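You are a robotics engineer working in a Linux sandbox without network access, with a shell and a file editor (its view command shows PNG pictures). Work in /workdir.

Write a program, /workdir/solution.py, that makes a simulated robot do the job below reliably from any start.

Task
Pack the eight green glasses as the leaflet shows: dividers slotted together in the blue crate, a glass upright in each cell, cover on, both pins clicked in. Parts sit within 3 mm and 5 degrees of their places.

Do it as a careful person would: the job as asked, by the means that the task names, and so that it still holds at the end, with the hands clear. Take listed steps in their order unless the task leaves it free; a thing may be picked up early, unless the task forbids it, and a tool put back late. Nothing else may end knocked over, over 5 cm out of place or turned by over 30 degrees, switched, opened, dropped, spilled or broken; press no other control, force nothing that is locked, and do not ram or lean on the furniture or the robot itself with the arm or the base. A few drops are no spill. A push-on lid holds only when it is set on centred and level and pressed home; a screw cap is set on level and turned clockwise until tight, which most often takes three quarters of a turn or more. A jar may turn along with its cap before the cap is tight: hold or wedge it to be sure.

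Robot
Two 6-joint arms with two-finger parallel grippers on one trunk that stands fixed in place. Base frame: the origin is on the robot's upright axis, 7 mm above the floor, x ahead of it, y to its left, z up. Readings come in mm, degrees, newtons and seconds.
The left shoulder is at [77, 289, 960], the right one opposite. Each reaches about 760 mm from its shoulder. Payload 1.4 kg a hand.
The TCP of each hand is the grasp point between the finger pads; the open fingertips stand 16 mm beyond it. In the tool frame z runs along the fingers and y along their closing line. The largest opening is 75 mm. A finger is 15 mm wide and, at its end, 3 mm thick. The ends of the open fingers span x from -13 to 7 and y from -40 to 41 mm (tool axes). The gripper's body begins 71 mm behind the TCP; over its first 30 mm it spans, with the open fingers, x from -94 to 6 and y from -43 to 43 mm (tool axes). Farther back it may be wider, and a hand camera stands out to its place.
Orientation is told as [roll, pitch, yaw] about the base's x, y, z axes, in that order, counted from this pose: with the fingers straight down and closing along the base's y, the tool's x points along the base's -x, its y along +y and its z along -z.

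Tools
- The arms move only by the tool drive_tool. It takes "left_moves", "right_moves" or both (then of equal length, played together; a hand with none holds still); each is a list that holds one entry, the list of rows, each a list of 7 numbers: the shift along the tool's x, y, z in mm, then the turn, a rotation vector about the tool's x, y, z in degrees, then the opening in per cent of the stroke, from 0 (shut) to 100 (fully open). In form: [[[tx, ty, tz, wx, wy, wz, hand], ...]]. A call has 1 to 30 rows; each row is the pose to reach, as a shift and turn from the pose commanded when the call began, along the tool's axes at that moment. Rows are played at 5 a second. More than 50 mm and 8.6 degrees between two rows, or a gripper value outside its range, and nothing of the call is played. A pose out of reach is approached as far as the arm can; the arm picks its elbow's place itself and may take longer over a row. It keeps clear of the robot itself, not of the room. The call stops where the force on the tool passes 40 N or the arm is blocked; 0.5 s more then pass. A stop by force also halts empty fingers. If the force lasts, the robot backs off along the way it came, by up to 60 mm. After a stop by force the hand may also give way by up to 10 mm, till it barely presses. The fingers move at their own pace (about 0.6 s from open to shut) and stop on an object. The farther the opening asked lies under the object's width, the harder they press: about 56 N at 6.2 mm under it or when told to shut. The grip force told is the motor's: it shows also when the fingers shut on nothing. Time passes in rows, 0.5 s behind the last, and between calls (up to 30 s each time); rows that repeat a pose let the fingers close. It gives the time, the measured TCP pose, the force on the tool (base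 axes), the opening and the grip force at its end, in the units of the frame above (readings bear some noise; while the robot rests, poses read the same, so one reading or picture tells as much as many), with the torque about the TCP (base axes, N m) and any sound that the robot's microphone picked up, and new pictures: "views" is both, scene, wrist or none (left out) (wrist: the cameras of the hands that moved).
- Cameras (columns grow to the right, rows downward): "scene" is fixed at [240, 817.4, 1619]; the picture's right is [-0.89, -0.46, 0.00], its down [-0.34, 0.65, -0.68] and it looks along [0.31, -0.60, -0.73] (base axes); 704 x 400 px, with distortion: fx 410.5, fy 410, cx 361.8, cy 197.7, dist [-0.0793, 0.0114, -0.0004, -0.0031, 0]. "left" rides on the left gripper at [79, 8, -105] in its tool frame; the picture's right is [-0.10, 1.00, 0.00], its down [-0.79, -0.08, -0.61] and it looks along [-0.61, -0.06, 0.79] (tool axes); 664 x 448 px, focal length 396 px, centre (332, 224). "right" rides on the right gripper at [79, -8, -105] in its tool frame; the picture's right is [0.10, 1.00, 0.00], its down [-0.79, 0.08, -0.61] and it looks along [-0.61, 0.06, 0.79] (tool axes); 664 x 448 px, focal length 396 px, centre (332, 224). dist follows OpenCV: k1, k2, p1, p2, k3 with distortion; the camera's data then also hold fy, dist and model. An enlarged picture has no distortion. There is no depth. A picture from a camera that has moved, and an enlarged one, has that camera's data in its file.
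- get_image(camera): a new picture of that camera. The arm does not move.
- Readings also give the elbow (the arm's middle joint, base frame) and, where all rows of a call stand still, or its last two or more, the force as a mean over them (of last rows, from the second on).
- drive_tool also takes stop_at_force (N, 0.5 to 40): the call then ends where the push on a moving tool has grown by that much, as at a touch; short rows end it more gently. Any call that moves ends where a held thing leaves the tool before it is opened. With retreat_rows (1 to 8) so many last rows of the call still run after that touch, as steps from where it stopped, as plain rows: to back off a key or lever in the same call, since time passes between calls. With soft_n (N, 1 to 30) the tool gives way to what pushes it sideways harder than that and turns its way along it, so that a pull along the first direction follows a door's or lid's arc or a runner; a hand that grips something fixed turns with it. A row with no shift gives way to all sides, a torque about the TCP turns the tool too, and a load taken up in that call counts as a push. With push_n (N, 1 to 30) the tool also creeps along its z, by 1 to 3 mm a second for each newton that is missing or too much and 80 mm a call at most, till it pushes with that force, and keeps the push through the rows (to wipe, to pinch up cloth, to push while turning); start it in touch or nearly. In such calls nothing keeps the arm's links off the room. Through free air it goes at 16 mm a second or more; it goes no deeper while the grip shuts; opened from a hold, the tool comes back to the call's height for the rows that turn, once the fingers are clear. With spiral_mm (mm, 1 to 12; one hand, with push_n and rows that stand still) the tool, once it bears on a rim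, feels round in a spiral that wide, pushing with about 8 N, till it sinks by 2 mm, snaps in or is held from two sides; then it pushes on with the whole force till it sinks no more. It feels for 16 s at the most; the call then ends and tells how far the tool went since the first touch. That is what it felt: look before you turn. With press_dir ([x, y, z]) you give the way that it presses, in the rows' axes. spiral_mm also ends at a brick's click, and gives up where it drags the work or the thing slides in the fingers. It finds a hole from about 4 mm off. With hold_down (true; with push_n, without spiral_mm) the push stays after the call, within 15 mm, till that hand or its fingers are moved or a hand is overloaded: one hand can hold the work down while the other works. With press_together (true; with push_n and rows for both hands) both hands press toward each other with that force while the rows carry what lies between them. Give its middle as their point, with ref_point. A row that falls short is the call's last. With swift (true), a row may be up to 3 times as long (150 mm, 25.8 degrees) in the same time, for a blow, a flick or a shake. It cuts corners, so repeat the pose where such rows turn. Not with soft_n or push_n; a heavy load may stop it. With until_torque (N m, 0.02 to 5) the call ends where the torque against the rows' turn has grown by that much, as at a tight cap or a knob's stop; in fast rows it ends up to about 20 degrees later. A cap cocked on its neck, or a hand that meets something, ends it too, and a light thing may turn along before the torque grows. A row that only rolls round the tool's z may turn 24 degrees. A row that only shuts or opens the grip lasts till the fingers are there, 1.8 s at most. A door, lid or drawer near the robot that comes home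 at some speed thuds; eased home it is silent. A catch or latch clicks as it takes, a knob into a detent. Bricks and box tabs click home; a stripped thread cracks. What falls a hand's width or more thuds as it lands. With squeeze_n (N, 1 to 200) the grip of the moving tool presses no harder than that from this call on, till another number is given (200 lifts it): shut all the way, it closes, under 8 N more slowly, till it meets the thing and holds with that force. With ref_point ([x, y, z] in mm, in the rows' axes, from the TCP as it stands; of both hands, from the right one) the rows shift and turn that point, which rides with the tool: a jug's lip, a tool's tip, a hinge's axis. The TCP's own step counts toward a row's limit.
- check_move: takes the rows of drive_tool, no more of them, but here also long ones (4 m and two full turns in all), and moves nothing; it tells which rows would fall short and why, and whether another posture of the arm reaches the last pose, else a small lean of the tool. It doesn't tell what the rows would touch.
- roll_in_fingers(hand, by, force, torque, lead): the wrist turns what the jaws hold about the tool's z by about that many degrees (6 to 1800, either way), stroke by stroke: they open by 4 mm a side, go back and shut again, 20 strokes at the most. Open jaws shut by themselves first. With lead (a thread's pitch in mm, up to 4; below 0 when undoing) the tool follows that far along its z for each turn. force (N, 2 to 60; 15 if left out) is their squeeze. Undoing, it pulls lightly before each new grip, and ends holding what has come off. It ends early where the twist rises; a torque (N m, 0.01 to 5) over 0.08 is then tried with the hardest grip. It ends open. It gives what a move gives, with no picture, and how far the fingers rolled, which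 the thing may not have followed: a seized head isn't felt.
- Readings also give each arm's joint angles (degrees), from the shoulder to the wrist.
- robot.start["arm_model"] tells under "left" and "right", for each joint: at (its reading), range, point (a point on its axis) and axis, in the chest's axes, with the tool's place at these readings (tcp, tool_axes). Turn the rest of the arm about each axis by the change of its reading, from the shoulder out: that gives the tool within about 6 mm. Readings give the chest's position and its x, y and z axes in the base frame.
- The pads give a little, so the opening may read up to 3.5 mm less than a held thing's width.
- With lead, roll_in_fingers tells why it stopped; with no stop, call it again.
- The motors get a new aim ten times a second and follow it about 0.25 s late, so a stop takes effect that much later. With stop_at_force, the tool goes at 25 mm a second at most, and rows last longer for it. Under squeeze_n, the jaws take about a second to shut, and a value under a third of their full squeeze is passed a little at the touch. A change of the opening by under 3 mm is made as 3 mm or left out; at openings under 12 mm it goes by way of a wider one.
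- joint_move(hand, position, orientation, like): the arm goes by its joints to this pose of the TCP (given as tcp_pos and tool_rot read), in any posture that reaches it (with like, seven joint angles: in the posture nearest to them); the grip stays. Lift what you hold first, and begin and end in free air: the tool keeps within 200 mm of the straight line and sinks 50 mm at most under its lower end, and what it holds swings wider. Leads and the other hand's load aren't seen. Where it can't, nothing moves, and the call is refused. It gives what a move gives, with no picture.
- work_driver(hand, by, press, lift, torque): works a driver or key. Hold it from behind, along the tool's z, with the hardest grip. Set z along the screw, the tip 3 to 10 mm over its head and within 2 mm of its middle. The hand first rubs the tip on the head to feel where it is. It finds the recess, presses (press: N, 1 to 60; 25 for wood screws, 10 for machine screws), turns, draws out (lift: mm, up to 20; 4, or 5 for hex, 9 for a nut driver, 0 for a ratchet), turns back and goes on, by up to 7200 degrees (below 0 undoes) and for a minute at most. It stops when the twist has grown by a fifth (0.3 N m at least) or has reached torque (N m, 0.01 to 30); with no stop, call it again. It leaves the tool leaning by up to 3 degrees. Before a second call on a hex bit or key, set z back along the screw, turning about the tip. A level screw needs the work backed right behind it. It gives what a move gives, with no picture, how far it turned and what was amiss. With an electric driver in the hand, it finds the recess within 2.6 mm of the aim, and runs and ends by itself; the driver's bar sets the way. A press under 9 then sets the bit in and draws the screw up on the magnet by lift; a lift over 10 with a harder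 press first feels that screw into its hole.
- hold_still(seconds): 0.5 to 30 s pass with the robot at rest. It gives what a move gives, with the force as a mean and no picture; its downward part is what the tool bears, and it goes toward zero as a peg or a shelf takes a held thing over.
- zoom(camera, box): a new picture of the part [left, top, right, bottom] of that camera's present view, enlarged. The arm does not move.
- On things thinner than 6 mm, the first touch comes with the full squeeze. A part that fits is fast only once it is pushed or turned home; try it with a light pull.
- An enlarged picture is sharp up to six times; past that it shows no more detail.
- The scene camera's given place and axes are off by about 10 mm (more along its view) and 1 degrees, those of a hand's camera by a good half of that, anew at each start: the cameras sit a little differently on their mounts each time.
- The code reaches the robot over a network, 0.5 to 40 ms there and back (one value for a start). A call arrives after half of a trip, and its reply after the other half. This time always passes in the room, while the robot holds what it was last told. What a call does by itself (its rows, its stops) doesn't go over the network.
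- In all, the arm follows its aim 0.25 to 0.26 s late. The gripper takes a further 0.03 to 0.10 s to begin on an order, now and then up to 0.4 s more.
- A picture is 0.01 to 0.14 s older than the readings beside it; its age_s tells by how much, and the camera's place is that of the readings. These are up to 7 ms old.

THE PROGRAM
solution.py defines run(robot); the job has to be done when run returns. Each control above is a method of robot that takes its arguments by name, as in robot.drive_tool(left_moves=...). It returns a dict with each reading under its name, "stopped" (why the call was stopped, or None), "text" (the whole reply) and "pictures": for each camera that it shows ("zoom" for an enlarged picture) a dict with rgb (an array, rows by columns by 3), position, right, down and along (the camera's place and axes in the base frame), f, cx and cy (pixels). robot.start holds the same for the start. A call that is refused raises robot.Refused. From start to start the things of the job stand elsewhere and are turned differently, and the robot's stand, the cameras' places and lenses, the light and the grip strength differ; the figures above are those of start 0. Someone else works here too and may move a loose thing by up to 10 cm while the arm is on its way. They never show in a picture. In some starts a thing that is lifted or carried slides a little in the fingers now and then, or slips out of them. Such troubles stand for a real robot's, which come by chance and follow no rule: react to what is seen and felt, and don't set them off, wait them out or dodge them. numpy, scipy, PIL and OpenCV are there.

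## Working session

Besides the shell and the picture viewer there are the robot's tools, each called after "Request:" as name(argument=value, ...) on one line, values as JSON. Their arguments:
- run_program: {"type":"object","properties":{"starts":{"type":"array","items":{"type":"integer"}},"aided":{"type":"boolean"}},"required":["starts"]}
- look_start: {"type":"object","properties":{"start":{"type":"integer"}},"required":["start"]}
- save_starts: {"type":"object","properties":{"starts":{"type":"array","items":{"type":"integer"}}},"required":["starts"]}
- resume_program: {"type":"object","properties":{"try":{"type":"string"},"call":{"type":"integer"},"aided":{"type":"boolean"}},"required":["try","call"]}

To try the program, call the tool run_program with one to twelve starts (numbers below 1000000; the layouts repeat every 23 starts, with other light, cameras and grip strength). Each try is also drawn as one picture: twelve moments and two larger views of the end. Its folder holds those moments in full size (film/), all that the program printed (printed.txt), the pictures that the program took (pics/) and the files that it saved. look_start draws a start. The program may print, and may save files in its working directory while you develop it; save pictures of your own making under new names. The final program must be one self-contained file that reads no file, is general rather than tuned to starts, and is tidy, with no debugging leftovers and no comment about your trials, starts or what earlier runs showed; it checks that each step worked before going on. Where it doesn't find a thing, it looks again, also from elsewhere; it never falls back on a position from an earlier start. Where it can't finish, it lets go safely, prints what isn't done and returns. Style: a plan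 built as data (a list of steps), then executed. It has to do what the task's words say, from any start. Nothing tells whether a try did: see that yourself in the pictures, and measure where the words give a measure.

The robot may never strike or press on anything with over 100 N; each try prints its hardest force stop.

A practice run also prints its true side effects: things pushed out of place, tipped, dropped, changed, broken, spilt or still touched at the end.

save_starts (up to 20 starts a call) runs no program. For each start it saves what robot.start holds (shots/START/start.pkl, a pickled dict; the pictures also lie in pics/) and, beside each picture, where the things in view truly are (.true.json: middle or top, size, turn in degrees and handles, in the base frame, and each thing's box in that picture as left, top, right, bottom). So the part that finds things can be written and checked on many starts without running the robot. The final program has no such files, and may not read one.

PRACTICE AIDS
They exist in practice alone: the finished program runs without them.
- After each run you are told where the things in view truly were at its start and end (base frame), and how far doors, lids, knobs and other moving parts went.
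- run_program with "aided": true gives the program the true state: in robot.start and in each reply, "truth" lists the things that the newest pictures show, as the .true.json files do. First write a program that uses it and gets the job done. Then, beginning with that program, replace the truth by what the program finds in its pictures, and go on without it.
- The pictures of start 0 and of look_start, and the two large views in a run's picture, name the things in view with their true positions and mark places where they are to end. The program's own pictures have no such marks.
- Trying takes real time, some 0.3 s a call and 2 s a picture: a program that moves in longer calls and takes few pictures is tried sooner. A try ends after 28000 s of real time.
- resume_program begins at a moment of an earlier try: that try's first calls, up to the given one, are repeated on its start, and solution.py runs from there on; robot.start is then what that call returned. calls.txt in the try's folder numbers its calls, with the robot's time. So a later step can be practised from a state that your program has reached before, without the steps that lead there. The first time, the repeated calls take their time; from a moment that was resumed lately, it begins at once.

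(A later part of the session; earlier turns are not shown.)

```bash
cd /workdir && cat src/i_hands.py src/j_run.py; cat exp/dev.py build.sh
```

```text
# ---------------------------------------------------------------- handling

# Where a thing is offered to its seat, one after the other: along the fingers' plane, across it, and turned.
OFFERS = [(0, 0, 0), (0, 0, 0), (2.5, 0, 0), (-2.5, 0, 0), (0, 2, 0), (0, -2, 0), (0, 0, 0.8), (0, 0, -0.8),
          (5, 0, 0), (-5, 0, 0), (3, 2, 0), (-3, -2, 0), (3, -2, 0), (-3, 2, 0), (8, 0, 0), (-8, 0, 0)]
SLIDES = [shift(x, 0, z) @ spin(y=pitch) for x, z, pitch in
          [(4, 0, 0), (-4, 0, 0), (8, 0, 0), (-8, 0, 0), (0, 4, 0), (0, 8, 0), (0, -4, 0), (0, 0, 5), (0, 0, -5),
           (0, 0, 10), (0, 0, -10), (0, 4, 5), (0, 4, -5)]]


def raised(tool, height):
    return shift(z=height) @ tool


def backed_off(tool, distance):
    """The pose from which open fingers go straight down over what they are to grip."""
    return pose(distance * unit(UP - tool[2, 1] * tool[:3, 1])) @ tool


def clicked(arm):
    return 'snap' in arm.heard or 'click' in arm.heard


class Packer(Scout):
    """Takes things, carries them and puts them into their seats."""

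    def __init__(self, robot):
        super().__init__(robot)
        self.chooser = Chooser(self.bench, list(self.arms.values()))

    def see_thing(self, arm, picture, thing, slack, least=0.55):
        """Updates a thing's pose from a picture; tells whether it is within `slack` mm of where it was."""
        kind = thing.kind
        if kind is CRATE:
            return self.see_crate(arm, picture, slack, least)
        centre = pose(kind.middle)
        turns = [1.2, 1.2, 0.01] if kind.round else [0.2, 0.1, 0.4]
        found = refit(picture, kind.centred(thing.frame), thing.frame @ centre, slack,
                      np.array([1, 1, 1, *turns]) * slack / 2, [shift(x) for x in (-9, -5, 5, 9) if slack > 4])
        if found.share < least or found.count < 30 * least:
            return False
        thing.frame = found.frame @ inverse(centre)
        return True

    def see_held(self, arm, picture):
        """Measures how the thing sits in the fingers."""
        kind = arm.held.kind
        if not arm.holding:
            raise Trouble(f'the {kind.name} has slipped out of the hand')
        shape = self.bench.crate_shape() if kind is CRATE else kind.shape
        found = refit(picture, placed(shape, arm.grasp), arm.tool, 2.5, (1.5, 0.6, 1.5, 1.8, 2, 1.8), SLIDES, 0.2)
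        if found.share > 0.45 and found.count > 11:
            arm.hold = inverse(arm.tool) @ found.frame @ arm.grasp

    def opening(self, tool, thing, width):
        """An opening that leaves the fingers as much room outside as inside."""
        gap = gaps(self.bench.blocks([thing]), balls_at(tool[None], gripper_balls(width + SPARE)))[0]
        return width + np.clip(SPARE / 2 + gap, 5, 14)

    def take(self, arm, thing, move):
        kind = thing.kind
        hold, grip, width = kind.holds[move.twin, move.grip], kind.grips[move.grip], kind.widths[move.grip]
        opening, arm.opening = self.opening(thing.frame @ hold, thing, width), STROKE
        picture = self.bench.peek(arm, backed_off(thing.frame @ hold, 55), thing.hull, kind.aside)
        if not self.see_thing(arm, picture, thing, 6):
            raise Trouble(f'the {kind.name} is not where it was')
        arm.opening = opening
        self.bench.travel(arm, backed_off(thing.frame @ hold, 40))
        arm.settle(backed_off(thing.frame @ hold, 27), (opening - width) / 6)
        arm.slide(thing.frame @ hold, 9)
        if np.linalg.norm(difference(arm.tool, thing.frame @ hold)[:3]) > 7:
            raise Trouble(f'the hand does not get down to the {kind.name}')
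        if not self.see_thing(arm, arm.picture(), thing, 2.5, 0.3):
            raise Trouble(f'the {kind.name} is not between the fingers')
        arm.settle(thing.frame @ hold, 1.2)
        before = arm.tool
        for squeeze in (6, 200) if kind.round else (200,):
            arm.grip(0, squeeze_n=squeeze)
            if not max(0.45 * width, width - 4.8) < arm.width < 1.04 * width + 0.9:
                raise Trouble(f'the fingers missed the {kind.name}')
        slip = difference(inverse(grip), inverse(before) @ thing.frame @ kind.twins[move.twin])
        arm.grasp = arm.hold = inverse(grip) @ nudge(slip * [1, 0, 1, 0, 1, 0])
        arm.held, thing.frame = thing, before @ arm.hold
        self.bench.vacate(thing)
        arm.slide(raised(arm.tool, kind.lift), 16)
        self.see_held(arm, arm.picture())

    def let_go(self, arm):
        thing = arm.held
        arm.press(2)
        thing.frame, arm.held = arm.tool @ arm.hold, None
        self.bench.set_crate(self.bench.crate.frame)
        arm.press(0)
        arm.grip(self.opening(arm.tool, thing, arm.width + 1.5))
        arm.slide(backed_off(arm.tool, 50), 16)

    def set_down(self, arm, frame):
        kind = arm.held.kind
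        self.bench.travel(arm, raised(frame @ inverse(arm.hold), kind.lift))
        self.see_held(arm, arm.picture())
        arm.settle(raised(frame @ inverse(arm.hold), 20), 1.2, 16)
        arm.slide(raised(frame @ inverse(arm.hold), -6), 5)
        self.let_go(arm)

    def over(self, arm, seat, height, offer=(0, 0, 0)):
        """The tool's pose when what it holds is so high over that seat."""
        frame = self.bench.crate.frame @ shift(z=height) @ seat
        return frame @ shift(*offer[:2]) @ spin(z=offer[2]) @ inverse(arm.hold)

    def height(self, arm, seat):
        """How high the held thing is over its seat."""
        return (inverse(self.bench.crate.frame @ seat) @ arm.tool @ arm.hold)[2, 3]

    def approach(self, arm, seat):
        """Takes the held thing high over its seat, making sure of the crate on the way."""
        kind, crate = arm.held.kind, self.bench.crate
        for _ in range(2):
            picture = self.bench.peek(arm, self.over(arm, seat, kind.lift), apply(crate.frame, CRATE_POINTS))
            self.see_held(arm, picture)
            if self.see_crate(arm, picture, *((0.8, 0.25) if kind is COVER else (7, 0.55))):
                break
            self.locate_crate(self.use(HANDS[arm.hand == 'left']) if kind is COVER else arm)
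            self.use(arm.hand)
        self.bench.travel(arm, self.over(arm, seat, kind.lift))
        arm.settle(self.over(arm, seat, kind.lift - 10), 2.5)

    def offer(self, arm, seat, offer):
        """Lowers the held thing gently into the mouth of its seat; tells whether it went in."""
        kind = arm.held.kind
        arm.slide(self.over(arm, seat, kind.entry + 6))
        picture = arm.picture()
        self.see_held(arm, picture)
        if kind is not COVER:
            self.see_crate(arm, picture, 2)
        arm.settle(self.over(arm, seat, kind.entry + 4, offer))
        for height in (kind.entry - 14, 12) if kind.entry > 20 else ():
            arm.slide(self.over(arm, seat, height, offer), 7)
            if self.height(arm, seat) > height + 8:
                return False
        arm.slide(self.over(arm, seat, -3, offer), 7)
        arm.press(4)
        return self.height(arm, seat) < {PIN: 11, COVER: 4.5}.get(kind, 7)

    def insert(self, arm, seat):
        thing, arm.heard = arm.held, ''
        placed_over = False
        for count, offer in enumerate(OFFERS):
            try:
                if count % 4 == 0 or not placed_over:
                    self.approach(arm, seat)
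                if self.offer(arm, seat, offer):
                    break
                placed_over = True
            except Trouble:
                placed_over = False
                if not arm.holding:
                    raise
            arm.slide(raised(arm.tool, max(thing.kind.entry + 8 - self.height(arm, seat), 8)))
        else:
            raise Trouble(f'the {thing.kind.name} does not go into its seat')
        self.let_go(arm)
        thing.seat, thing.clicked = seat, clicked(arm)
        self.bench.set_crate(self.bench.crate.frame)
        arm.grip(STROKE)
        self.confirm(arm, arm.picture(), [thing])

    def click_in(self, pin):
        """Presses with the shut fingertips on the head of a pin that stands in its hole, till it clicks."""
        bench = self.bench
        which, touch = self.chooser.push(pin)
        arm = self.use(HANDS[which])
        arm.opening = STROKE
        picture = bench.peek(arm, raised(pin.frame @ touch, 45), np.r_[pin.hull, apply(bench.crate.frame, CRATE_POINTS)])
        if not self.see_crate(arm, picture, 7):
            picture = self.locate_crate(arm)
        self.confirm(arm, picture, [pin])
        arm.opening, arm.heard = 0, ''
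        bench.travel(arm, raised(pin.frame @ touch, 30))
        arm.slide(raised(pin.frame @ touch, 16))
        if not self.see_crate(arm, arm.picture(), 2, 0.3):
            raise Trouble('the crate is not where it was')
        arm.settle(raised(pin.frame @ touch, 13))
        arm.slide(pin.frame @ touch, 5)
        for force in range(6, 37, 5):
            arm.press(force)
            if clicked(arm) or np.hypot(*(arm.tool - pin.frame @ touch)[:2, 3]) > 9 + force / 4:
                break
        pin.clicked = clicked(arm)
        arm.press(4)
        arm.slide(raised(arm.tool, 40))

    def carry(self, kind):
        """Brings one loose thing of this kind into a seat, or nearer to one."""
        bench, chooser = self.bench, self.chooser
        things, seats = bench.loose(kind), bench.vacant(kind)
        if not things:
            raise Trouble(f'no {kind.name} is to be seen')
        takings = [chooser.strains(kind, thing.frame) for thing in things]
        leavings = [chooser.strains(kind, bench.crate.frame @ seat) for seat in seats]
        _, which, where = min((cost + chooser.taking(things[which]).min(), which, where)
                              for cost, which, where in sorted(chooser.pairing(things, takings, leavings))[:4])
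        thing, goal = things[which], bench.crate.frame @ seats[where]
        if not self.inspect(self.use(HANDS[chooser.move(3 * takings[which], leavings[where]).arm]), thing):
            return
        move, frame = chooser.route(thing, goal)
        arm = self.use(HANDS[move.arm])
        if kind is COVER:  # it will veil the crate, so that is measured beforehand
            tool = raised(goal @ kind.holds[move.goal_twin, move.grip], kind.lift)
            if not self.see_crate(arm, bench.peek(arm, tool, apply(bench.crate.frame, CRATE_POINTS)), 7):
                return self.locate_crate(arm)
        self.take(arm, thing, move)
        if frame is goal:
            self.insert(arm, seats[where] @ kind.twins[move.goal_twin])
        else:
            self.set_down(arm, frame @ kind.twins[move.goal_twin])

    def move_crate(self):
        """Moves the crate, while it is still light, to where it is easier to pack; tells whether that was needed."""
        bench = self.bench
        better = not any(thing.kind is GLASS for thing in bench.packed) and self.chooser.crate_move()
        if better:
            move, frame = better
            arm = self.use(HANDS[move.arm])
            before = bench.crate.frame
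            self.locate_crate(arm)
            if np.linalg.norm(difference(before, bench.crate.frame)) < 8:
                self.take(arm, bench.crate, move)
                self.set_down(arm, frame @ CRATE.twins[move.goal_twin])
                self.locate_crate(arm)
        return bool(better)

    def fill(self, kind):
        """One more step toward having a thing in each seat of its kind; tells whether none was needed."""
        vacant = self.bench.vacant(kind)
        proud = [pin for pin in self.bench.packed if pin.kind is PIN and not pin.clicked]
        if proud:
            self.click_in(proud[0])
        elif vacant:
            self.search(kind)
            if not self.move_crate():
                self.carry(kind)
        return not (proud or vacant)

    def check_all(self):
        arm = self.busy or self.use('right')
        arm.opening = STROKE
        self.confirm(arm, self.locate_crate(arm), self.bench.of(COVER, PIN))
        return True

    def recover(self):
        """Frees the working hand after a mishap: what it still holds goes back to where it was taken from."""
        arm = self.busy
        if arm is None:
            return
        if not arm.holding:
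            if arm.held:
                self.bench.lose(arm.held, arm.tool @ arm.hold)
                self.robot.hold_still(seconds=4)
            arm.held = None
            arm.grip(min(max(arm.width + 6, 12), STROKE))
        if arm.tool[2, 3] < self.bench.table + 150:
            arm.slide(raised(arm.tool, 45))
        if arm.held:
            self.set_down(arm, arm.held.frame)

    def clear_hands(self):
        if self.busy and self.busy.held:
            self.recover()
        for arm in self.arms.values():
            self.rest(arm)
        return True


# ---------------------------------------------------------------- the plan
# Each step is repeated until it tells that it is done.

PLAN = [
    ('calibrate the arms', Packer.get_ready),
    ('find the parts', Packer.survey),
    ('slot the long divider into the crate', Packer.fill, LONG),
    ('slot the short dividers onto it', Packer.fill, SHORT),
    ('stand a glass in each cell', Packer.fill, GLASS),
    ('put the cover on', Packer.fill, COVER),
    ('click both pins in', Packer.fill, PIN),
    ('check the packed crate', Packer.check_all),
    ('take the hands away', Packer.clear_hands),
]


def perform(packer, action, *arguments):
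    """Tells whether the step got done."""
    mishaps = 0
    for _ in range(36):
        try:
            if mishaps:
                packer.recover()
            if action(packer, *arguments):
                return True
            mishaps = 0
        except (Trouble, packer.robot.Refused) as trouble:
            print(trouble)
            mishaps += 1
            if mishaps == 6:
                break
    return False


def run(robot):
    packer = Packer(robot)
    for number, (_, *step) in enumerate(PLAN):
        if not perform(packer, *step):
            perform(packer, Packer.clear_hands)
            print('Not done:', '; '.join(name for name, *_ in PLAN[number:]))
            return


# ======== development harness (not part of the final program)
import pickle, time, sys, traceback
np.set_printoptions(precision=1,suppress=True,linewidth=220)
DEV=dict(pics=[],calls=[],truth=None,t=0.,n=0,marks=[])
def say(*a): print('[%d %.0fs p%d]'%(DEV['n'],DEV['t'],len(DEV['pics'])-1),*a,flush=True)
DROP=dict(rows=None)
def maybe_drop(robot,name,kw):
    if DROP['rows'] is None or name!='drive_tool' or not JOB.busy.held: return
    a=JOB.busy; key=a.hand+'_moves'; rows=[list(r) for r in kw[key][0]]; k=DROP['rows']
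    if k>=len(rows): DROP['rows']-=len(rows); return
    DROP['rows']=None; rows=(rows+rows[-1:]*3)[:k+3]
    for r in rows[k:]: r[6]=min(100,(a.width+9)/.75)
    robot.drive_tool(**{key:[rows]}); DEV['n']+=1; r=robot.drive_tool(**{key:[[[0]*7]*3]}); say('NOTE practice drop'); return {**r,'stopped':'the held thing left the tool'}
class Rec:
    def __init__(s,robot): s.r=robot; s.start=robot.start; s.Refused=robot.Refused; DEV['truth']=robot.start.get('truth')
    def __getattr__(s,name):
        def f(**kw):
            DEV['n']+=1
            try: r=maybe_drop(s.r,name,kw) or getattr(s.r,name)(**kw)
            except s.Refused as e: say('REFUSED',name,e); raise
            DEV['t']=r.get('time_s',DEV['t'])
            if r.get('pictures'): DEV['truth']=r.get('truth')
            DEV['calls'].append((name,kw,{k:v for k,v in r.items() if k not in('pictures','truth')}))
            extra=[l for l in r.get('text','').split('\n') if l and not l.startswith(('time_s','left_','right_','chest')) and 'joints allow' not in l]
            if name in('drive_tool','joint_move','hold_still') and (extra or r.get('stopped')): say('TEXT',name,r.get('stopped'),' | '.join(extra)[:300])
            return r
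        return f
_picture=Arm.picture
def _pic(self,box=None):
    p=_picture(self,box); p.k=len(DEV['pics'])
    DEV['pics'].append(dict(cam=self.hand if box is None else 'zoom',hand=self.hand,eye=p.eye.copy(),gains=p.gains,f=p.focal,c=p.centre,clear=cv2.imencode('.png',p.clear)[1],truth=DEV['truth'],
        tool=self.tool,hold=self.hold.copy(),held=self.held and self.held.kind.name,width=self.width,n=DEV['n'],t=DEV['t']))
    return p
Arm.picture=_pic
_cal=Arm.calibrate
def _calib(self,S):
    C,m=_cal(self,S)
    if len(S)>=10 or m.max()>9: say('cal',self.hand,C[:3,3],'%.1f'%heading(C),m,self.errors if len(S)>=10 else '')
    return C,m
Arm.calibrate=_calib
def true_things(name): return [t for t in DEV['truth'] or [] if name in t['name']]
NAMES={LONG:'long div',SHORT:'short div',COVER:'cover',GLASS:'dessert',PIN:'pin',CRATE:'blue glass',HOLDER:'holder'}
def true_in_crate(kind,near):
    c=true_things('blue glass'); T=true_things(NAMES[kind])
    if not c or not T: return None
    C=facing(pose((*c[0]['centre'][:2],c[0]['foot_top_z'][0]),turn((0,0,c[0]['yaw']))),JOB.bench.crate.frame)
    return min((np.r_[apply(inverse(C),(*t['centre'][:2],t['foot_top_z'][0]))-near,t['tilt']] for t in T),key=lambda d:np.linalg.norm(d[:3]))
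_refit=refit
def refit(picture,shape,guess,*a):
    f=_refit(picture,shape,guess,*a); who=sys._getframe(1).f_code.co_name
    if who.startswith(('<','find')): return f
    say('  fit',who,'%.2f'%f.share,f.count,difference(guess,f.frame))
    e=shape(apply(inverse(f.frame),picture.eye[:3,3])); DEV.setdefault('fits',[]).append((getattr(picture,'k',None),who,Edges(*(np.float32(c) if c.ndim>1 else c for c in e))._asdict(),f.frame,guess)); return f
def traced(cls,name,before=None,after=None):
    old=getattr(cls,name)
    def new(self,*a,**k):
        if before: say(name.upper(),*before(self,*a,**k))
        r=old(self,*a,**k)
        w=after and after(self,r,*a,**k)
        if w: say(name,'->',*w)
        return r
    setattr(cls,name,new)
def snapshot():
    B=JOB.bench; K=lambda t:B.things.index(t) if t in B.things else None
    DEV.setdefault('states',{})[DEV['n']]=pickle.dumps(dict(things=[(t.kind.name,{k:v for k,v in vars(t).items() if k not in('kind','shape')}) for t in B.things],bench={k:([tuple(b) for b in v] if k=='clutter' else v) for k,v in vars(B).items() if k not in('things','bare')},
        arms={h:({k:v for k,v in vars(a).items() if k not in('robot','held')},K(a.held)) for h,a in JOB.arms.items()},busy=JOB.busy and JOB.busy.hand)); DEV['bare']=np.float32(B.bare); return 'call %d cpu %.0f'%(DEV['n'],time.process_time())
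def restore(J,D,n):
    S=pickle.loads(D['states'][n]); B=J.bench; vars(B).update(S['bench']); B.clutter=[Block(*b) for b in B.clutter]; B.bare=D['bare']; B.things=[]
    for name,v in S['things']: t=Thing([k for k in NAMES if k.name==name][0],v['frame']); vars(t).update(v); B.things.append(t)
    for h,(v,k) in S['arms'].items(): vars(J.arms[h]).update(v); J.arms[h].held=None if k is None else B.things[k]
    J.busy=S['busy'] and J.arms[S['busy']]
_init=Packer.__init__
def _newinit(self,robot):
    global JOB
    JOB=self
    if 'RESUME' in globals():
        run_,n=RESUME; robot.start={**pickle.load(open('/workdir/shots/0/start.pkl','rb'))}; _init(self,robot); restore(self,pickle.load(open('/workdir/runs/%s/dev.pkl'%run_,'rb')),n); DEV['n']=n; del PLAN[:2]
    else: _init(self,robot)
Packer.__init__=_newinit
traced(Packer,'carry',lambda s,k:(k.name,len(s.bench.vacant(k)),snapshot()))
traced(Chooser,'crate_move',lambda s:(snapshot(),[(k.name[:5],len(s.bench.of(k))) for k in FINDERS]),lambda s,r:(r and (int(r[0].arm),difference(s.bench.crate.frame,facing(r[1],s.bench.crate.frame))),))
traced(Packer,'take',lambda s,a,t,m:(a.hand,t.kind.name,t.middle,'tilt %.0f lean %.0f cost %.1f grip'%(tilt(t.frame),180-tilt(t.frame@t.kind.holds[m.twin,m.grip]),m.cost),m.grip),lambda s,r,a,t,m:('width',a.width,'lag',a.lag))
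traced(Packer,'insert',None,lambda s,r,a,seat:('TRUE',[true_in_crate(k,seat[:3,3]) for k,ss in SEATS.items() if any(np.allclose(x[:3,3],seat[:3,3]) for x in ss)]))
traced(Packer,'offer',None,lambda s,r,a,seat,o:(r,o,'%.1f'%s.height(a,seat)))
traced(Packer,'click_in',lambda s,p:(snapshot(),),lambda s,r,p:(s.busy.hand,'lean %.0f'%(180-tilt(s.busy.tool)),p.clicked,true_in_crate(PIN,p.seat[:3,3])))
traced(Arm,'press',None,lambda s,r,f:(f,s.tool[:3,3],DEV['calls'][-1][2].get(s.hand+'_ft_force')) if f>4 else None)
traced(Scout,'locate_crate',lambda s,a:(a.hand,),lambda s,r,a:(s.bench.crate.frame[:3,3],heading(s.bench.crate.frame)))
def held_error(s,r,a,p):
    F=inverse(s.bench.crate.frame)@a.tool@a.hold; c=true_things('blue glass'); T=true_things(NAMES[a.held.kind]); m=apply(F,a.held.kind.middle)
    if not c or not T: return ('width',a.width)
    C=facing(pose((*c[0]['centre'][:2],c[0]['foot_top_z'][0]),turn((0,0,c[0]['yaw']))),s.bench.crate.frame)
    t=min(T,key=lambda t:np.linalg.norm(apply(inverse(C),t['centre'])-m))
    return 'width',a.width,'true-est',apply(inverse(C),t['centre'])-m,'yaw %.1f tilt %s/%.1f'%(wrap(t['yaw']-c[0]['yaw']-heading(F),90),t['tilt'],tilt(F))
traced(Packer,'see_held',None,held_error)
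traced(Packer,'set_down',lambda s,a,f:(f[:3,3],))
_run=globals().get('run')
def run(robot):
    old=sys.stdout; sys.stdout=open('out.txt','w'); t=time.process_time()
    try: (globals().get('experiment') or _run)(Rec(robot))
    except Exception: traceback.print_exc(file=sys.stdout); print(traceback.format_exc().split("\n")[-2],file=old)
    finally:
        say('cpu %.0f'%(time.process_time()-t)); pickle.dump(DEV,open('dev.pkl','wb')); sys.stdout.close(); sys.stdout=old
#!/bin/bash
# build.sh [extra files]: concatenates the sources into solution.py
cd /workdir; (for f in $(LC_ALL=C ls src/*.py); do cat $f; echo; done; cat /dev/null "$@") > solution.py; python -m py_compile solution.py && wc -l solution.py
```

```bash
cd /workdir && ./build.sh exp/dev.py && cat tools/s.py tools/g.sh tools/t_fall.py tools/ed.py && cat tools/lib.py
```

```text
2225 solution.py
"""s.py NNN : short summary of a batch"""
import sys,glob,re
for d in sorted(glob.glob(f'/workdir/runs/{sys.argv[1]}*'),key=lambda d:int(re.findall(r'start(\d+)',d)[0])):
    out=['']; L=open(d+'/out.txt').read().split('\n'); pos=''; seen={}
    def note(t):
        t=re.sub(r'None |, approached as far as the arm can: row.*?: ',' ',t).strip(); key=re.sub(r'[\d.]+','',t)[:40]; seen[key]=seen.get(key,0)+1
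        if seen[key]<=2: out.append(f'<{pos} {t[:80]}>')
    for l in L:
        m=re.match(r'\[(\d+) (\d+)s p(-?\d+)\] (.*)',l)
        if not m:
            if l and not l.startswith((' ','Traceback','<run_path>.Trouble')): note(l)
            elif l.startswith('<run'): out.append('FAIL:'+l[19:70])
            continue
        pos=f'c{m[1]}p{m[3]}'; t=m[4]
        if t.startswith('TAKE'): w=t.split(); out.append(w[1][0].upper()+w[2][:2]+re.findall(r'lean (\d+)',t)[0])
        elif t.startswith('offer'): out[-1]+='.'
        elif t.startswith('press') and not t.startswith(('press -> 5','press -> 6')): out[-1]+='!'
        elif t.startswith('CLICK_IN'): out.append('push')
        elif t.startswith('LOCATE'): out.append('loc')
        elif t.startswith('SET_DOWN'): out[-1]+='>'
        elif t.startswith('CRATE_MOVE'):
            c=''.join(re.findall(r"', (\d)",t))
            if c[:5]!='13182': out.append(c)
        elif t.startswith('TEXT'):
            if 'snap' in t: out[-1]+='*'
            else: note(t[16:])
        elif t.startswith(('REFUSED','NOTE')): note(t)
        elif t.startswith('cpu'): out.append(f'[{m[2]}s p{m[3]} {t}]')
    print(d.split('_')[-1][5:]+':',' '.join(out),{k:n for k,n in seen.items() if n>2} or '')
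# g.sh run from to [pattern to drop]: log lines between two calls
awk -v a=$2 -v b=$3 '/^\[[0-9]+ /{n=substr($1,2)+0} n>=a&&n<=b' /workdir/runs/$1/out.txt | grep -v -E "${4:-^ }" | sed -E 's/ +/ /g; s/ [0-9]+s / /' | cut -c1-150
from lib import *
K={k.name:k for k in FINDERS}
for run in sorted(sum((glob.glob(f'runs/{a}*') for a in sys.argv[1:]),[])):
    R=Run(run); last=None
    for name,k,t in R.D['marks']:
        J=state(R,R.P[k]['n']); B=J.bench; kind=K[name]; p=R.pic(k); t0=time.time()
        others=[o for o in B.things if o.kind.colour==kind.colour]
        F=[f for f in find_fallen(kind,p,B.table,others) if f.count>24 and f.share>.5 and p.sees(apply(f.frame,kind.hull)).mean()>.45 and not any(o.contains(apply(f.frame,kind.middle)) for o in others if FINDERS.get(o.kind) is FINDERS[kind])]
        F.sort(key=lambda f:-f.share)
        if last!=t['centre']: print(run[5:],name,'z %.0f tilt %d'%(t['centre'][2]-B.table,t['tilt'])); last=t['centre']
        print('  ',k,'%.1fs'%(time.time()-t0),' | '.join('%.2f %s t%.0f'%(f.share,(apply(f.frame,kind.middle)-t['centre']).round().astype(int).tolist(),tilt(f.frame)) for f in F[:3]).replace(', ',','))
def sub(f,a,b):
    f='/workdir/src/'+f.removesuffix('.py')+'.py' if '/' not in f else f
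    s=open(f).read(); assert s.count(a)==1,(f,a,s.count(a)); open(f,'w').write(s.replace(a,b))
def between(f,a,z,b):
    f='/workdir/src/'+f.removesuffix('.py')+'.py' if '/' not in f else f
    s=open(f).read(); assert s.count(a)==1,(f,a,s.count(a)); i=s.index(a); j=s.index(z,i+1) if z else len(s); open(f,'w').write(s[:i]+b+s[j:])
import sys,pickle,json,glob,os,time
os.environ.setdefault('OMP_NUM_THREADS','1'); os.environ.setdefault('OPENBLAS_NUM_THREADS','1')
sys.path.insert(0,'/workdir/tools')
for _f in sorted(glob.glob('/workdir/src/*.py')): exec(compile(open(_f).read(),_f,'exec'))
from PIL import Image
from mont import mont
np.set_printoptions(precision=2,suppress=True,linewidth=200)
def load(run):
    log=pickle.load(open(run+'/log.pkl','rb')); out=[]; last={}
    F={c:sorted(glob.glob(f'{run}/pics/*_{c}.png'),key=lambda f:int(os.path.basename(f).split('_')[0])) for c in ('left','right','scene','zoom')}
    for i,(name,kw,r) in enumerate(log):
        if 'left_tcp_pos' in r or 'right_tcp_pos' in r: last={**last,**r}
        for c,p in (r.get('pictures') or {}).items():
            f=F[c].pop(0) if F[c] else ''
            out.append(dict(i=i,cam=c,of=kw.get('camera',c),file=f,p=p,state=last,truth=r.get('truth')))
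    return log,out
def rgb(d): return np.array(Image.open(d['file']).convert('RGB'))
def camT(p):
    U,_,V=np.linalg.svd(np.array([p['right'],p['down'],p['along']]).T); return pose(p['position'],U@V)
def draw(pic,items,z=1,box=None,clear=False,text=None):
    im=np.clip(as_float(pic),0,255).astype(np.uint8)
    if clear: im=np.where(pic.clear[...,None]>0,im,im//2+np.uint8([60,0,60]))
    l,t,r,b=box or (0,0,664,448)
    v=cv2.resize(im[t:b,l:r],None,fx=z,fy=z,interpolation=cv2.INTER_CUBIC)
    for k,(shape,T) in enumerate(items):
        e=shape(apply(inverse(T),pic.eye[:3,3])); X=apply(T,e.points)
        for u in pic.project(X):
            x,y=((u-[l,t]+.5)*z-.5).round().astype(int)
            if 0<=x<v.shape[1] and 0<=y<v.shape[0]: v[y:y+2,x:x+2]=(255,0,255) if e.cue[0]!=RED else (0,255,255)
    if text: cv2.putText(v,text,(4,14),0,.5,(255,255,0),1)
    return Image.fromarray(v)
def drawfit(pic,shape,T,size=(664,448),reach=2.5,text=None,pad=12):
    e=shape(apply(inverse(T),pic.eye[:3,3]));X=apply(T,e.points);vis=pic.sees(X);U=pic.project(X)[vis]
    if not len(U): U=pic.project(X)
    lo=np.maximum(U.min(0)-pad,0);hi=np.minimum(U.max(0)+pad,[664,448]);z=min(np.array(size)/np.maximum(hi-lo,10))
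    v=cv2.warpAffine(np.clip(as_float(pic),0,255).astype(np.uint8),np.array([[z,0,-lo[0]*z],[0,z,-lo[1]*z]]),size,flags=cv2.INTER_CUBIC)
    s=seek_edges(pic,shape,T,reach);good=set()
    if s: er,_=misfit(pic,T,*s[:3]);good={tuple(x) for x in s[0][abs(er)<.4*reach]}
    for u,x in zip(U,e.points[vis]):
        a,b=((u-lo)*z).round().astype(int);v[max(b-1,0):b+1,max(a-1,0):a+1]=(0,255,0) if tuple(x) in good else (255,0,255)
    if text: cv2.putText(v,text,(4,14),0,.45,(255,255,0),1)
    return Image.fromarray(v)
class Run:
    def __init__(s,run):
        s.run=run if '/' in run else sorted(glob.glob(f'runs/*_start{run}'))[-1]; s.D=pickle.load(open(s.run+'/dev.pkl','rb')); s.P=s.D['pics']
        F={c:sorted(glob.glob(f'{s.run}/pics/*_{c}.png'),key=lambda f:int(os.path.basename(f).split('_')[0])) for c in ('left','right','zoom')}
        for c in F:
            mine=[d for d in s.P if d['cam']==c]
            fs=F[c][len(F[c])-len(mine):] if len(F[c])>=len(mine) else F[c][(c!='zoom'):]
            for d,f in zip(mine,fs): d['file']=f
    def pic(s,k):
        d=s.P[k]; p=Picture(dict(rgb=rgb(d),f=d['f'],cx=d['c'][0]+.5,cy=d['c'][1]+.5),d['eye'],d['gains']); p.clear=cv2.imdecode(d['clear'],0); p.d=d; p.k=k; return p
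    def marks(s,n): return [(s.pic(k),T) for m,k,T in s.D['marks'] if m==n]
def plane(p,T,o,a,b,ra,rb,z,step=5):
    A,Bv=np.meshgrid(np.arange(*ra,1/z),np.arange(rb[1],rb[0],-1/z)); X=np.array(o)+A[...,None]*np.array(a)+Bv[...,None]*np.array(b)
    v=np.clip(sample(as_float(p),p.project(apply(T,X)),cv2.INTER_CUBIC),0,255).astype(np.uint8)
    for x in range(-(-int(ra[0])//step)*step,int(ra[1]),step):
        i=int(round((x-ra[0])*z))
        if x%(2*step)==0: cv2.putText(v,str(x),(i-10,10),0,.35,(0,255,255),1)
        for y in range(-(-int(rb[0])//step)*step,int(rb[1]),step):
            j=int(round((rb[1]-y)*z)); v[j:j+2,i:i+2]=(255,0,255)
            if y%(2*step)==0: cv2.putText(v,str(y),(0,j+4),0,.35,(0,255,255),1)
    return Image.fromarray(v)
def mapview(B,pics,extra=()):
    G=FINE; acc=np.zeros(G.xy.shape[:2]+(3,)); w=np.zeros(G.xy.shape[:2])
    for p in pics:
        for c in range(3): f,s=G.flatten(p,as_float(p)[...,c],B.table); acc[...,c]+=f
        w+=s
    im=np.ascontiguousarray(np.clip(acc/np.maximum(w,1e-3)[...,None],0,255).astype(np.uint8))
    cs,_=cv2.findContours(cv2.resize((B.bare>0).astype(np.uint8),im.shape[1::-1]),cv2.RETR_LIST,cv2.CHAIN_APPROX_NONE); cv2.drawContours(im,cs,-1,(0,255,0),1)
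    for col,bl in (((255,0,255),B.clutter),((255,255,0),B.blocks()),((255,0,0),extra)):
        for f,h,*_ in bl:
            P=(apply(f,corners(-h,h))[:,:2]-G.corner)/G.cell; cv2.polylines(im,[cv2.convexHull(P[:,::-1].round().astype(np.int32))],True,col,1)
    return Image.fromarray(im[::-1,::-1][40:,100:-130])
class Rb: pass
def state(R,n):
    r=Rb(); r.start=pickle.load(open('/workdir/shots/0/start.pkl','rb')); J=Packer(r); n=max(k for k in R.D['states'] if k<=n); S=pickle.loads(R.D['states'][n]); B=J.bench
    vars(B).update(S['bench']); B.clutter=[Block(*b) for b in B.clutter]; B.bare=R.D['bare']; B.things=[]
    for name,v in S['things']: t=Thing([k for k in (CRATE,*FINDERS) if k.name==name][0],v['frame']); vars(t).update(v); B.things.append(t)
    for h,(v,k) in S['arms'].items(): vars(J.arms[h]).update(v); J.arms[h].held=None if k is None else B.things[k]
    return J
def track(R,name):
    last=None
    for k,d in enumerate(R.P):
        now=[(t['centre'],t['yaw'],t['tilt']) for t in d['truth'] or [] if name in t['name']]
        if now and (last is None or any(min(np.linalg.norm(np.subtract(a[0],b[0])) for b in last)>2.5 for a in now)): print('p%d c%d'%(k,d['n']),now); last=now
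```

Request:
run_program(starts=[1,6,7,15], aided=true)

```text
start 1: the program ran to its end; ended at 1055 s after 769 calls; force stops 0; side effects: none; picture: runs/023_start1/film.png
truly, at the start (base frame, mm): blue glass crate middle [477.0, -85.0, 755.0], turned 0.0 degrees; long divider middle [543.0, 263.0, 760.0], turned -7.0 degrees; short divider middle [622.0, 296.0, 760.0], turned -7.0 degrees; short divider middle [473.0, 313.0, 760.0], turned -7.0 degrees; short divider middle [553.0, 346.0, 760.0], turned -7.0 degrees; green dessert glass middle [560.0, -362.0, 773.0], turned -97.0 degrees; green dessert glass middle [584.0, -269.0, 765.0], turned 145.0 degrees; green dessert glass middle [536.0, -539.0, 773.0], turned 131.0 degrees; green dessert glass middle [461.0, -257.0, 765.0], turned 115.0 degrees; green dessert glass middle [482.0, -379.0, 773.0], turned -119.0 degrees; green dessert glass middle [451.0, -517.0, 773.0], turned -2.0 degrees; green dessert glass middle [401.0, -343.0, 773.0], turned -97.0 degrees; green dessert glass middle [392.0, -423.0, 773.0], turned -97.0 degrees; clear crate cover middle [517.0, 118.0, 773.0], turned 5.0 degrees; red locking pin middle [316.0, -344.0, 744.0], turned 169.0 degrees; red locking pin middle [276.0, -366.0, 742.0], turned 137.0 degrees
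truly, at the end (base frame, mm): blue glass crate middle [421.0, -136.0, 755.0], turned 49.0 degrees; long divider middle [421.0, -136.0, 756.0], turned 49.0 degrees; short divider middle [379.0, -184.0, 756.0], turned -41.0 degrees; short divider middle [463.0, -88.0, 756.0], turned -41.0 degrees; short divider middle [421.0, -136.0, 756.0], turned -41.0 degrees; green dessert glass middle [464.0, -131.0, 769.0], turned -87.0 degrees; green dessert glass middle [508.0, -82.0, 769.0], turned 142.0 degrees; green dessert glass middle [463.0, -42.0, 769.0], turned 162.0 degrees; green dessert glass middle [385.0, -221.0, 770.0], turned 35.0 degrees; green dessert glass middle [336.0, -185.0, 770.0], turned -105.0 degrees; green dessert glass middle [420.0, -91.0, 769.0], turned 27.0 degrees; green dessert glass middle [423.0, -178.0, 769.0], turned -96.0 degrees; green dessert glass middle [378.0, -140.0, 769.0], turned 15.0 degrees; clear crate cover middle [432.0, -120.0, 811.0], turned 53.0 degrees; red locking pin middle [321.0, -250.0, 789.0], turned -141.0 degrees; red locking pin middle [276.0, -366.0, 742.0], turned 137.0 degrees

start 6: the program ran to its end; ended at 1201 s after 875 calls; force stops 0; side effects: none; picture: runs/023_start6/film.png
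truly, at the start (base frame, mm): blue glass crate middle [488.0, 59.0, 754.0], turned 176.0 degrees; long divider middle [562.0, 354.0, 759.0], turned -9.0 degrees; short divider middle [643.0, 384.0, 759.0], turned -9.0 degrees; short divider middle [494.0, 407.0, 759.0], turned -9.0 degrees; short divider middle [575.0, 437.0, 759.0], turned -9.0 degrees; green dessert glass middle [513.0, -258.0, 772.0], turned -103.0 degrees; green dessert glass middle [495.0, -336.0, 772.0], turned -103.0 degrees; green dessert glass middle [529.0, -424.0, 770.0], turned -90.0 degrees; green dessert glass middle [459.0, -181.0, 768.0], turned 174.0 degrees; green dessert glass middle [417.0, -319.0, 772.0], turned -103.0 degrees; green dessert glass middle [407.0, -409.0, 772.0], turned -80.0 degrees; green dessert glass middle [374.0, -203.0, 772.0], turned -100.0 degrees; green dessert glass middle [271.0, -225.0, 770.0], turned -52.0 degrees; clear crate cover middle [547.0, 259.0, 772.0], turned -9.0 degrees; red locking pin middle [277.0, -336.0, 749.0], turned -107.0 degrees; red locking pin middle [343.0, -284.0, 749.0], turned -40.0 degrees
truly, at the end (base frame, mm): blue glass crate middle [360.0, 17.0, 754.0], turned 83.0 degrees; long divider middle [360.0, 17.0, 755.0], turned -97.0 degrees; short divider middle [368.0, 81.0, 755.0], turned -7.0 degrees; short divider middle [360.0, 18.0, 755.0], turned -7.0 degrees; green dessert glass middle [334.0, 52.0, 768.0], turned -71.0 degrees; green dessert glass middle [393.0, 46.0, 768.0], turned -70.0 degrees; green dessert glass middle [399.0, 107.0, 768.0], turned -38.0 degrees; green dessert glass middle [342.0, 117.0, 768.0], turned 139.0 degrees; green dessert glass middle [325.0, -10.0, 768.0], turned -73.0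 degrees; green dessert glass middle [376.0, -81.0, 768.0], turned -122.0 degrees; green dessert glass middle [384.0, -18.0, 768.0], turned -83.0 degrees; green dessert glass middle [318.0, -74.0, 768.0], turned -13.0 degrees; clear crate cover middle [360.0, 17.0, 800.0], turned -97.0 degrees; red locking pin middle [380.0, 169.0, 777.0], turned 80.0 degrees; glass board middle [403.0, -315.0, 744.0], turned -103.0 degrees

start 7: the program ran to its end; ended at 916 s after 668 calls; force stops 0; side effects: none; picture: runs/023_start7/film.png
truly, at the start (base frame, mm): blue glass crate middle [469.0, 109.0, 754.0], turned 6.0 degrees; long divider middle [420.0, 432.0, 759.0], turned 5.0 degrees; short divider middle [491.0, 481.0, 759.0], turned 5.0 degrees; short divider middle [342.0, 467.0, 759.0], turned 5.0 degrees; short divider middle [413.0, 516.0, 759.0], turned 5.0 degrees; green dessert glass middle [569.0, -84.0, 764.0], turned 140.0 degrees; green dessert glass middle [595.0, -243.0, 772.0], turned -78.0 degrees; green dessert glass middle [650.0, -317.0, 772.0], turned 155.0 degrees; green dessert glass middle [451.0, -81.0, 764.0], turned 82.0 degrees; green dessert glass middle [524.0, -229.0, 772.0], turned 13.0 degrees; green dessert glass middle [508.0, -336.0, 772.0], turned 175.0 degrees; green dessert glass middle [422.0, -197.0, 772.0], turned -78.0 degrees; green dessert glass middle [439.0, -276.0, 772.0], turned -78.0 degrees; clear crate cover middle [429.0, 336.0, 772.0], turned 5.0 degrees; red locking pin middle [363.0, -235.0, 749.0], turned 115.0 degrees; red locking pin middle [444.0, -325.0, 749.0], turned 17.0 degrees
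truly, at the end (base frame, mm): blue glass crate middle [357.0, 71.0, 754.0], turned -96.0 degrees; long divider middle [357.0, 71.0, 755.0], turned -96.0 degrees; short divider middle [357.0, 71.0, 755.0], turned -6.0 degrees; short divider middle [364.0, 134.0, 755.0], turned -6.0 degrees; short divider middle [350.0, 7.0, 755.0], turned -6.0 degrees; green dessert glass middle [337.0, 170.0, 768.0], turned 145.0 degrees; green dessert glass middle [389.0, 100.0, 768.0], turned -54.0 degrees; green dessert glass middle [396.0, 163.0, 768.0], turned -173.0 degrees; green dessert glass middle [329.0, 106.0, 768.0], turned 82.0 degrees; green dessert glass middle [382.0, 35.0, 768.0], turned 39.0 degrees; green dessert glass middle [315.0, -21.0, 768.0], turned -149.0 degrees; green dessert glass middle [374.0, -27.0, 768.0], turned -140.0 degrees; green dessert glass middle [324.0, 43.0, 768.0], turned -53.0 degrees; clear crate cover middle [358.0, 71.0, 800.0], turned -96.0 degrees; red locking pin middle [374.0, 223.0, 777.0], turned 73.0 degrees; red locking pin middle [341.0, -80.0, 776.0], turned -68.0 degrees

start 15: the program ran to its end; ended at 448 s after 285 calls; force stops 0; side effects: none; picture: runs/023_start15/film.png
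truly, at the start (base frame, mm): blue glass crate middle [538.0, -241.0, 762.0], turned 144.0 degrees; long divider middle [614.0, 148.0, 767.0], turned -13.0 degrees; short divider middle [696.0, 172.0, 767.0], turned -13.0 degrees; short divider middle [550.0, 206.0, 767.0], turned -13.0 degrees; short divider middle [633.0, 230.0, 767.0], turned -13.0 degrees; green dessert glass middle [586.0, -461.0, 780.0], turned -103.0 degrees; green dessert glass middle [568.0, -539.0, 780.0], turned -103.0 degrees; green dessert glass middle [409.0, -368.0, 778.0], turned -98.0 degrees; green dessert glass middle [515.0, -431.0, 780.0], turned -157.0 degrees; green dessert glass middle [490.0, -520.0, 780.0], turned -103.0 degrees; green dessert glass middle [472.0, -598.0, 780.0], turned -103.0 degrees; green dessert glass middle [316.0, -545.0, 777.0], turned -78.0 degrees; green dessert glass middle [412.0, -502.0, 780.0], turned -103.0 degrees; clear crate cover middle [592.0, 54.0, 780.0], turned -13.0 degrees; red locking pin middle [560.0, -598.0, 757.0], turned -12.0 degrees; red locking pin middle [310.0, -481.0, 749.0], turned 16.0 degrees
truly, at the end (base frame, mm): blue glass crate middle [505.0, -179.0, 762.0], turned -150.0 degrees; long divider middle [505.0, -179.0, 763.0], turned 30.0 degrees; short divider middle [696.0, 172.0, 767.0], turned -13.0 degrees; short divider middle [450.0, -211.0, 763.0], turned -60.0 degrees; short divider middle [506.0, -179.0, 763.0], turned -60.0 degrees; green dessert glass middle [586.0, -461.0, 780.0], turned -103.0 degrees; green dessert glass middle [568.0, -539.0, 780.0], turned -103.0 degrees; green dessert glass middle [409.0, -368.0, 778.0], turned -98.0 degrees; green dessert glass middle [515.0, -431.0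, 780.0], turned -157.0 degrees; green dessert glass middle [490.0, -520.0, 780.0], turned -103.0 degrees; green dessert glass middle [472.0, -598.0, 780.0], turned -103.0 degrees; green dessert glass middle [316.0, -545.0, 777.0], turned -78.0 degrees; green dessert glass middle [412.0, -502.0, 780.0], turned -103.0 degrees; clear crate cover middle [592.0, 54.0, 780.0], turned -13.0 degrees; red locking pin middle [310.0, -481.0, 749.0], turned 16.0 degrees; glass board middle [475.0, -517.0, 752.0], turned -103.0 degrees
```

```bash
cd /workdir && python3 tools/s.py 023
```

```text
1:  loc Rcr0> loc Llo15.. loc Rcr0> loc Lsh20. Lsh20. Lsh25. Rgl0. Rgl5. Rgl0. Rgl15. Rgl10. Rgl15. Rgl20. Rgl20. Rco40.. Rpi37 <c579p142 the hand does not get down to the pin> Rpi37 loc... push loc <c646p155 the crate is not to be seen> push loc <c667p165 the crate is not to be seen> push loc push loc push loc push loc <c751p205 Not done: click both pins in; check the packed crate; take the hands away> [1055s p213 cpu 38] {'the crate is not to be seen': 6}
6:  loc Lcr0> loc Llo10. Lsh10. Lsh15. Lsh25................ <c369p89 the short divider does not go into its seat>> Lsh30. Rgl10. Rgl5. Rgl0. Rgl15. Rgl10. Rgl4. Rgl12. Lgl29. Lco10. Rpi2> Lpi42.. push loc!!*! Rpi10> Rpi43. push!!!*! loc loc loc [1201s p197 cpu 37] 
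7:  loc Lcr0> loc Llo5. Lsh0. Lsh0. Lsh10. Rgl0. Rgl10. Rgl15. Rgl10. Rgl15. Rgl20. Rgl25. Rgl30. Lco5. Rpi17> Lpi43. push!*! Rpi33. push loc!!*! loc loc loc [916s p164 cpu 26] 
15:  loc Rcr10> loc Llo40 <c113p44 the long divider is not where it was> Llo40.... loc Rcr0> loc Lsh35. Lsh40.. <c266p75 no hand can take the short divider to its place> <c269p76 no hand can take the short divider to its place> <c281p80 Not done: slot the short dividers onto it; stand a glass in each cell; put the c> [448s p81 cpu 49] {'no hand can take the short divider to it': 6}
```

```bash
cd /workdir && bash tools/g.sh 023_start1 520 650 'XXX'
```

```text
[521 p129] fit see_held 0.77 44 [ 0. 0.1 1.7 0.6 -0.9 -0.2]
[521 p129] see_held -> width 47.8 true-est [-1.1 -0.7 0.3] yaw -16.0 tilt 1/1.5
[521 p129] fit see_crate 0.94 149 [ 1.2 0.2 -0.2 -0.2 -0.5 0.3]
[527 p130] fit see_held 0.84 48 [-0.1 0.1 2. 0.4 -0.8 -0.2]
[527 p130] see_held -> width 47.8 true-est [-0.7 2.7 1.6] yaw -15.9 tilt 1/1.1
[527 p130] fit see_crate 0.91 122 [-0.7 -1.2 0.4 0.1 0.1 -0.4]
[534 p130] offer -> True (0, 0, 0) -1.5
[540 p131] insert -> TRUE [array([ 2.5, -0. , 0. , 0. ])]
[540 p131] CARRY cover 1 call 540 cpu 25
[544 p133] fit see_crate 0.79 290 [0.1 1.9 0.6 0.1 0.3 0.2]
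[544 p133] TAKE right cover [521.4 111.3 772.8] tilt 0 lean 40 cost 2.8 grip 14
[546 p134] fit see_thing 0.94 176 [ 0. -0.5 -0.2 0.4 0.5 0. ]
[550 p135] fit see_thing 0.87 142 [ 0.6 -0.5 0.6 -0.1 -0.2 -0.2]
[553 p136] fit see_held 0.62 79 [ 0.2 0. -0.9 0.1 -0.3 0. ]
[553 p136] see_held -> width 13.6 true-est [-2.4 0.9 -1.1] yaw 0.3 tilt 1/1.1
[553 p136] take -> width 13.6 lag [-0.2 -1.4 0.9 -1.6 0.3 0.1]
[555 p137] fit see_held 0.91 114 [-2. 0.1 -2.1 0.3 -0.2 0.1]
[555 p137] see_held -> width 13.6 true-est [ 0.9 -0.2 0.7] yaw 0.1 tilt 0/0.2
[555 p137] fit see_crate 0.53 152 [-0.3 -0.4 -0.3 0. -0. -0.1]
[559 p138] fit see_held 0.67 85 [-1.3 0.3 -0.3 -0.3 -0.9 -0. ]
[559 p138] see_held -> width 13.6 true-est [ 0.5 -0.2 2. ] yaw -0.4 tilt 0/1.0
[562 p138] offer -> False (0, 0, 0) 8.4
[565 p139] fit see_held 0.68 87 [-1. 0.2 -0.5 -0.5 -0.2 -0. ]
[565 p139] see_held -> width 13.6 true-est [-0.4 -2.4 2. ] yaw -0.5 tilt 1/0.7
[569 p139] offer -> True (0, 0, 0) 4.1
[575 p140] fit in_seat 0.59 84 [ 1.1 1.3 2.1 0.3 -0.2 0. ]
[575 p140] insert -> TRUE [array([3.6, 0.5, 0. , 2. ])]
[575 p140] CARRY pin 2 call 575 cpu 26
[577 p141] TAKE right pin [ 315.7 -352.4 740.3] tilt 67 lean 37 cost 3.3 grip 1
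[579 p142] fit see_thing 0.96 107 [-0.5 -0.7 -0.4 -0.1 1. -0. ]
the hand does not get down to the pin
[584 p142] CARRY pin 2 call 584 cpu 26
[586 p143] TAKE right pin [ 315.8 -351.7 740.5] tilt 67 lean 37 cost 3.3 grip 1
[588 p144] fit see_thing 0.92 103 [-0.3 -1. -0.5 0.2 0.9 -0. ]
[592 p145] fit see_thing 0.98 110 [ 0.4 0.7 0.3 -0. 0.2 -0. ]
[603 p146] fit see_held 0.95 57 [-0.1 -0. -1.7 -2.5 0.2 1.5]
[603 p146] see_held -> width 19.6 true-est [ 1.4 -1.4 3.2] yaw -13.3 tilt 67/66.0
[603 p146] take -> width 19.6 lag [-0. -0.2 -0.3 0.3 -0.1 -0.1]
[605 p147] fit see_held 0.98 59 [-0.1 -0. -1.7 -2.4 0.2 1.4]
[605 p147] see_held -> width 19.6 true-est [-3.8 -2.6 1.6] yaw -5.6 tilt 1/0.1
[605 p147] fit see_crate 0.48 63 [-3. 2.9 4. -0.1 -0.2 0.4]
[605 p147] LOCATE_CRATE right
[607 p148] fit see_crate 0.87 276 [ 2.1 0.6 5. 0. 1.8 -1. ]
[607 p148] locate_crate -> [ 424.4 -141.9 737. ] 47.751255414028
[609 p149] fit see_held 0.98 55 [-0.2 -0. -1.6 -2.3 0.3 1.4]
[609 p149] see_held -> width 19.4 true-est [ 3.4 2. 11.9] yaw -6.4 tilt 3/0.5
[609 p149] fit see_crate 0.96 126 [-1.1 1.2 0.1 0.1 0.3 0. ]
[613 p150] fit see_held 0.98 56 [-0.1 -0. -1.6 -2.4 0.2 1.4]
[613 p150] see_held -> width 19.4 true-est [ 0.1 3.2 12.6] yaw -6.0 tilt 3/0.3
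[613 p150] fit see_crate 0.72 159 [-0.1 0.2 0.8 -0.1 -0.2 -0.1]
[617 p150] offer -> False (0, 0, 0) 13.0
[620 p151] fit see_held 0.94 58 [-0.1 -0. -1.9 -2.5 0.9 1.4]
[620 p151] see_held -> width 19.6 true-est [ 0. 3.3 12.6] yaw -6.2 tilt 4/0.4
[620 p151] fit see_crate 0.19 41 [-0.9 -0.1 0.9 -0. -0.2 -0.1]
[627 p151] offer -> False (0, 0, 0) 13.2
[630 p152] fit see_held 1.00 62 [-0.1 -0. -2. -2.6 1.1 1.5]
[630 p152] see_held -> width 19.6 true-est [ 0.2 3.9 12.9] yaw -6.1 tilt 3/0.3
[630 p152] fit see_crate 0.31 69 [-0.4 -0.7 0.4 0. -0. -0.2]
[636 p152] offer -> True (2.5, 0, 0) -1.1
[642 p153] fit in_seat 0.63 59 [-0.4 -2.2 -0.9 0.6 -0.4 0. ]
[642 p153] insert -> TRUE [array([ 0.8, 0.7, 11. , 2. ])]
[642 p153] CLICK_IN call 642 cpu 27
[644 p154] fit see_crate 0.41 64 [-1.1 0.3 3.5 -0.2 -1.1 0.5]
[644 p154] LOCATE_CRATE right
[646 p155] fit see_crate 0.42 109 [8.8 2.9 5.7 0.4 3.2 2.8]
the crate is not to be seen
```

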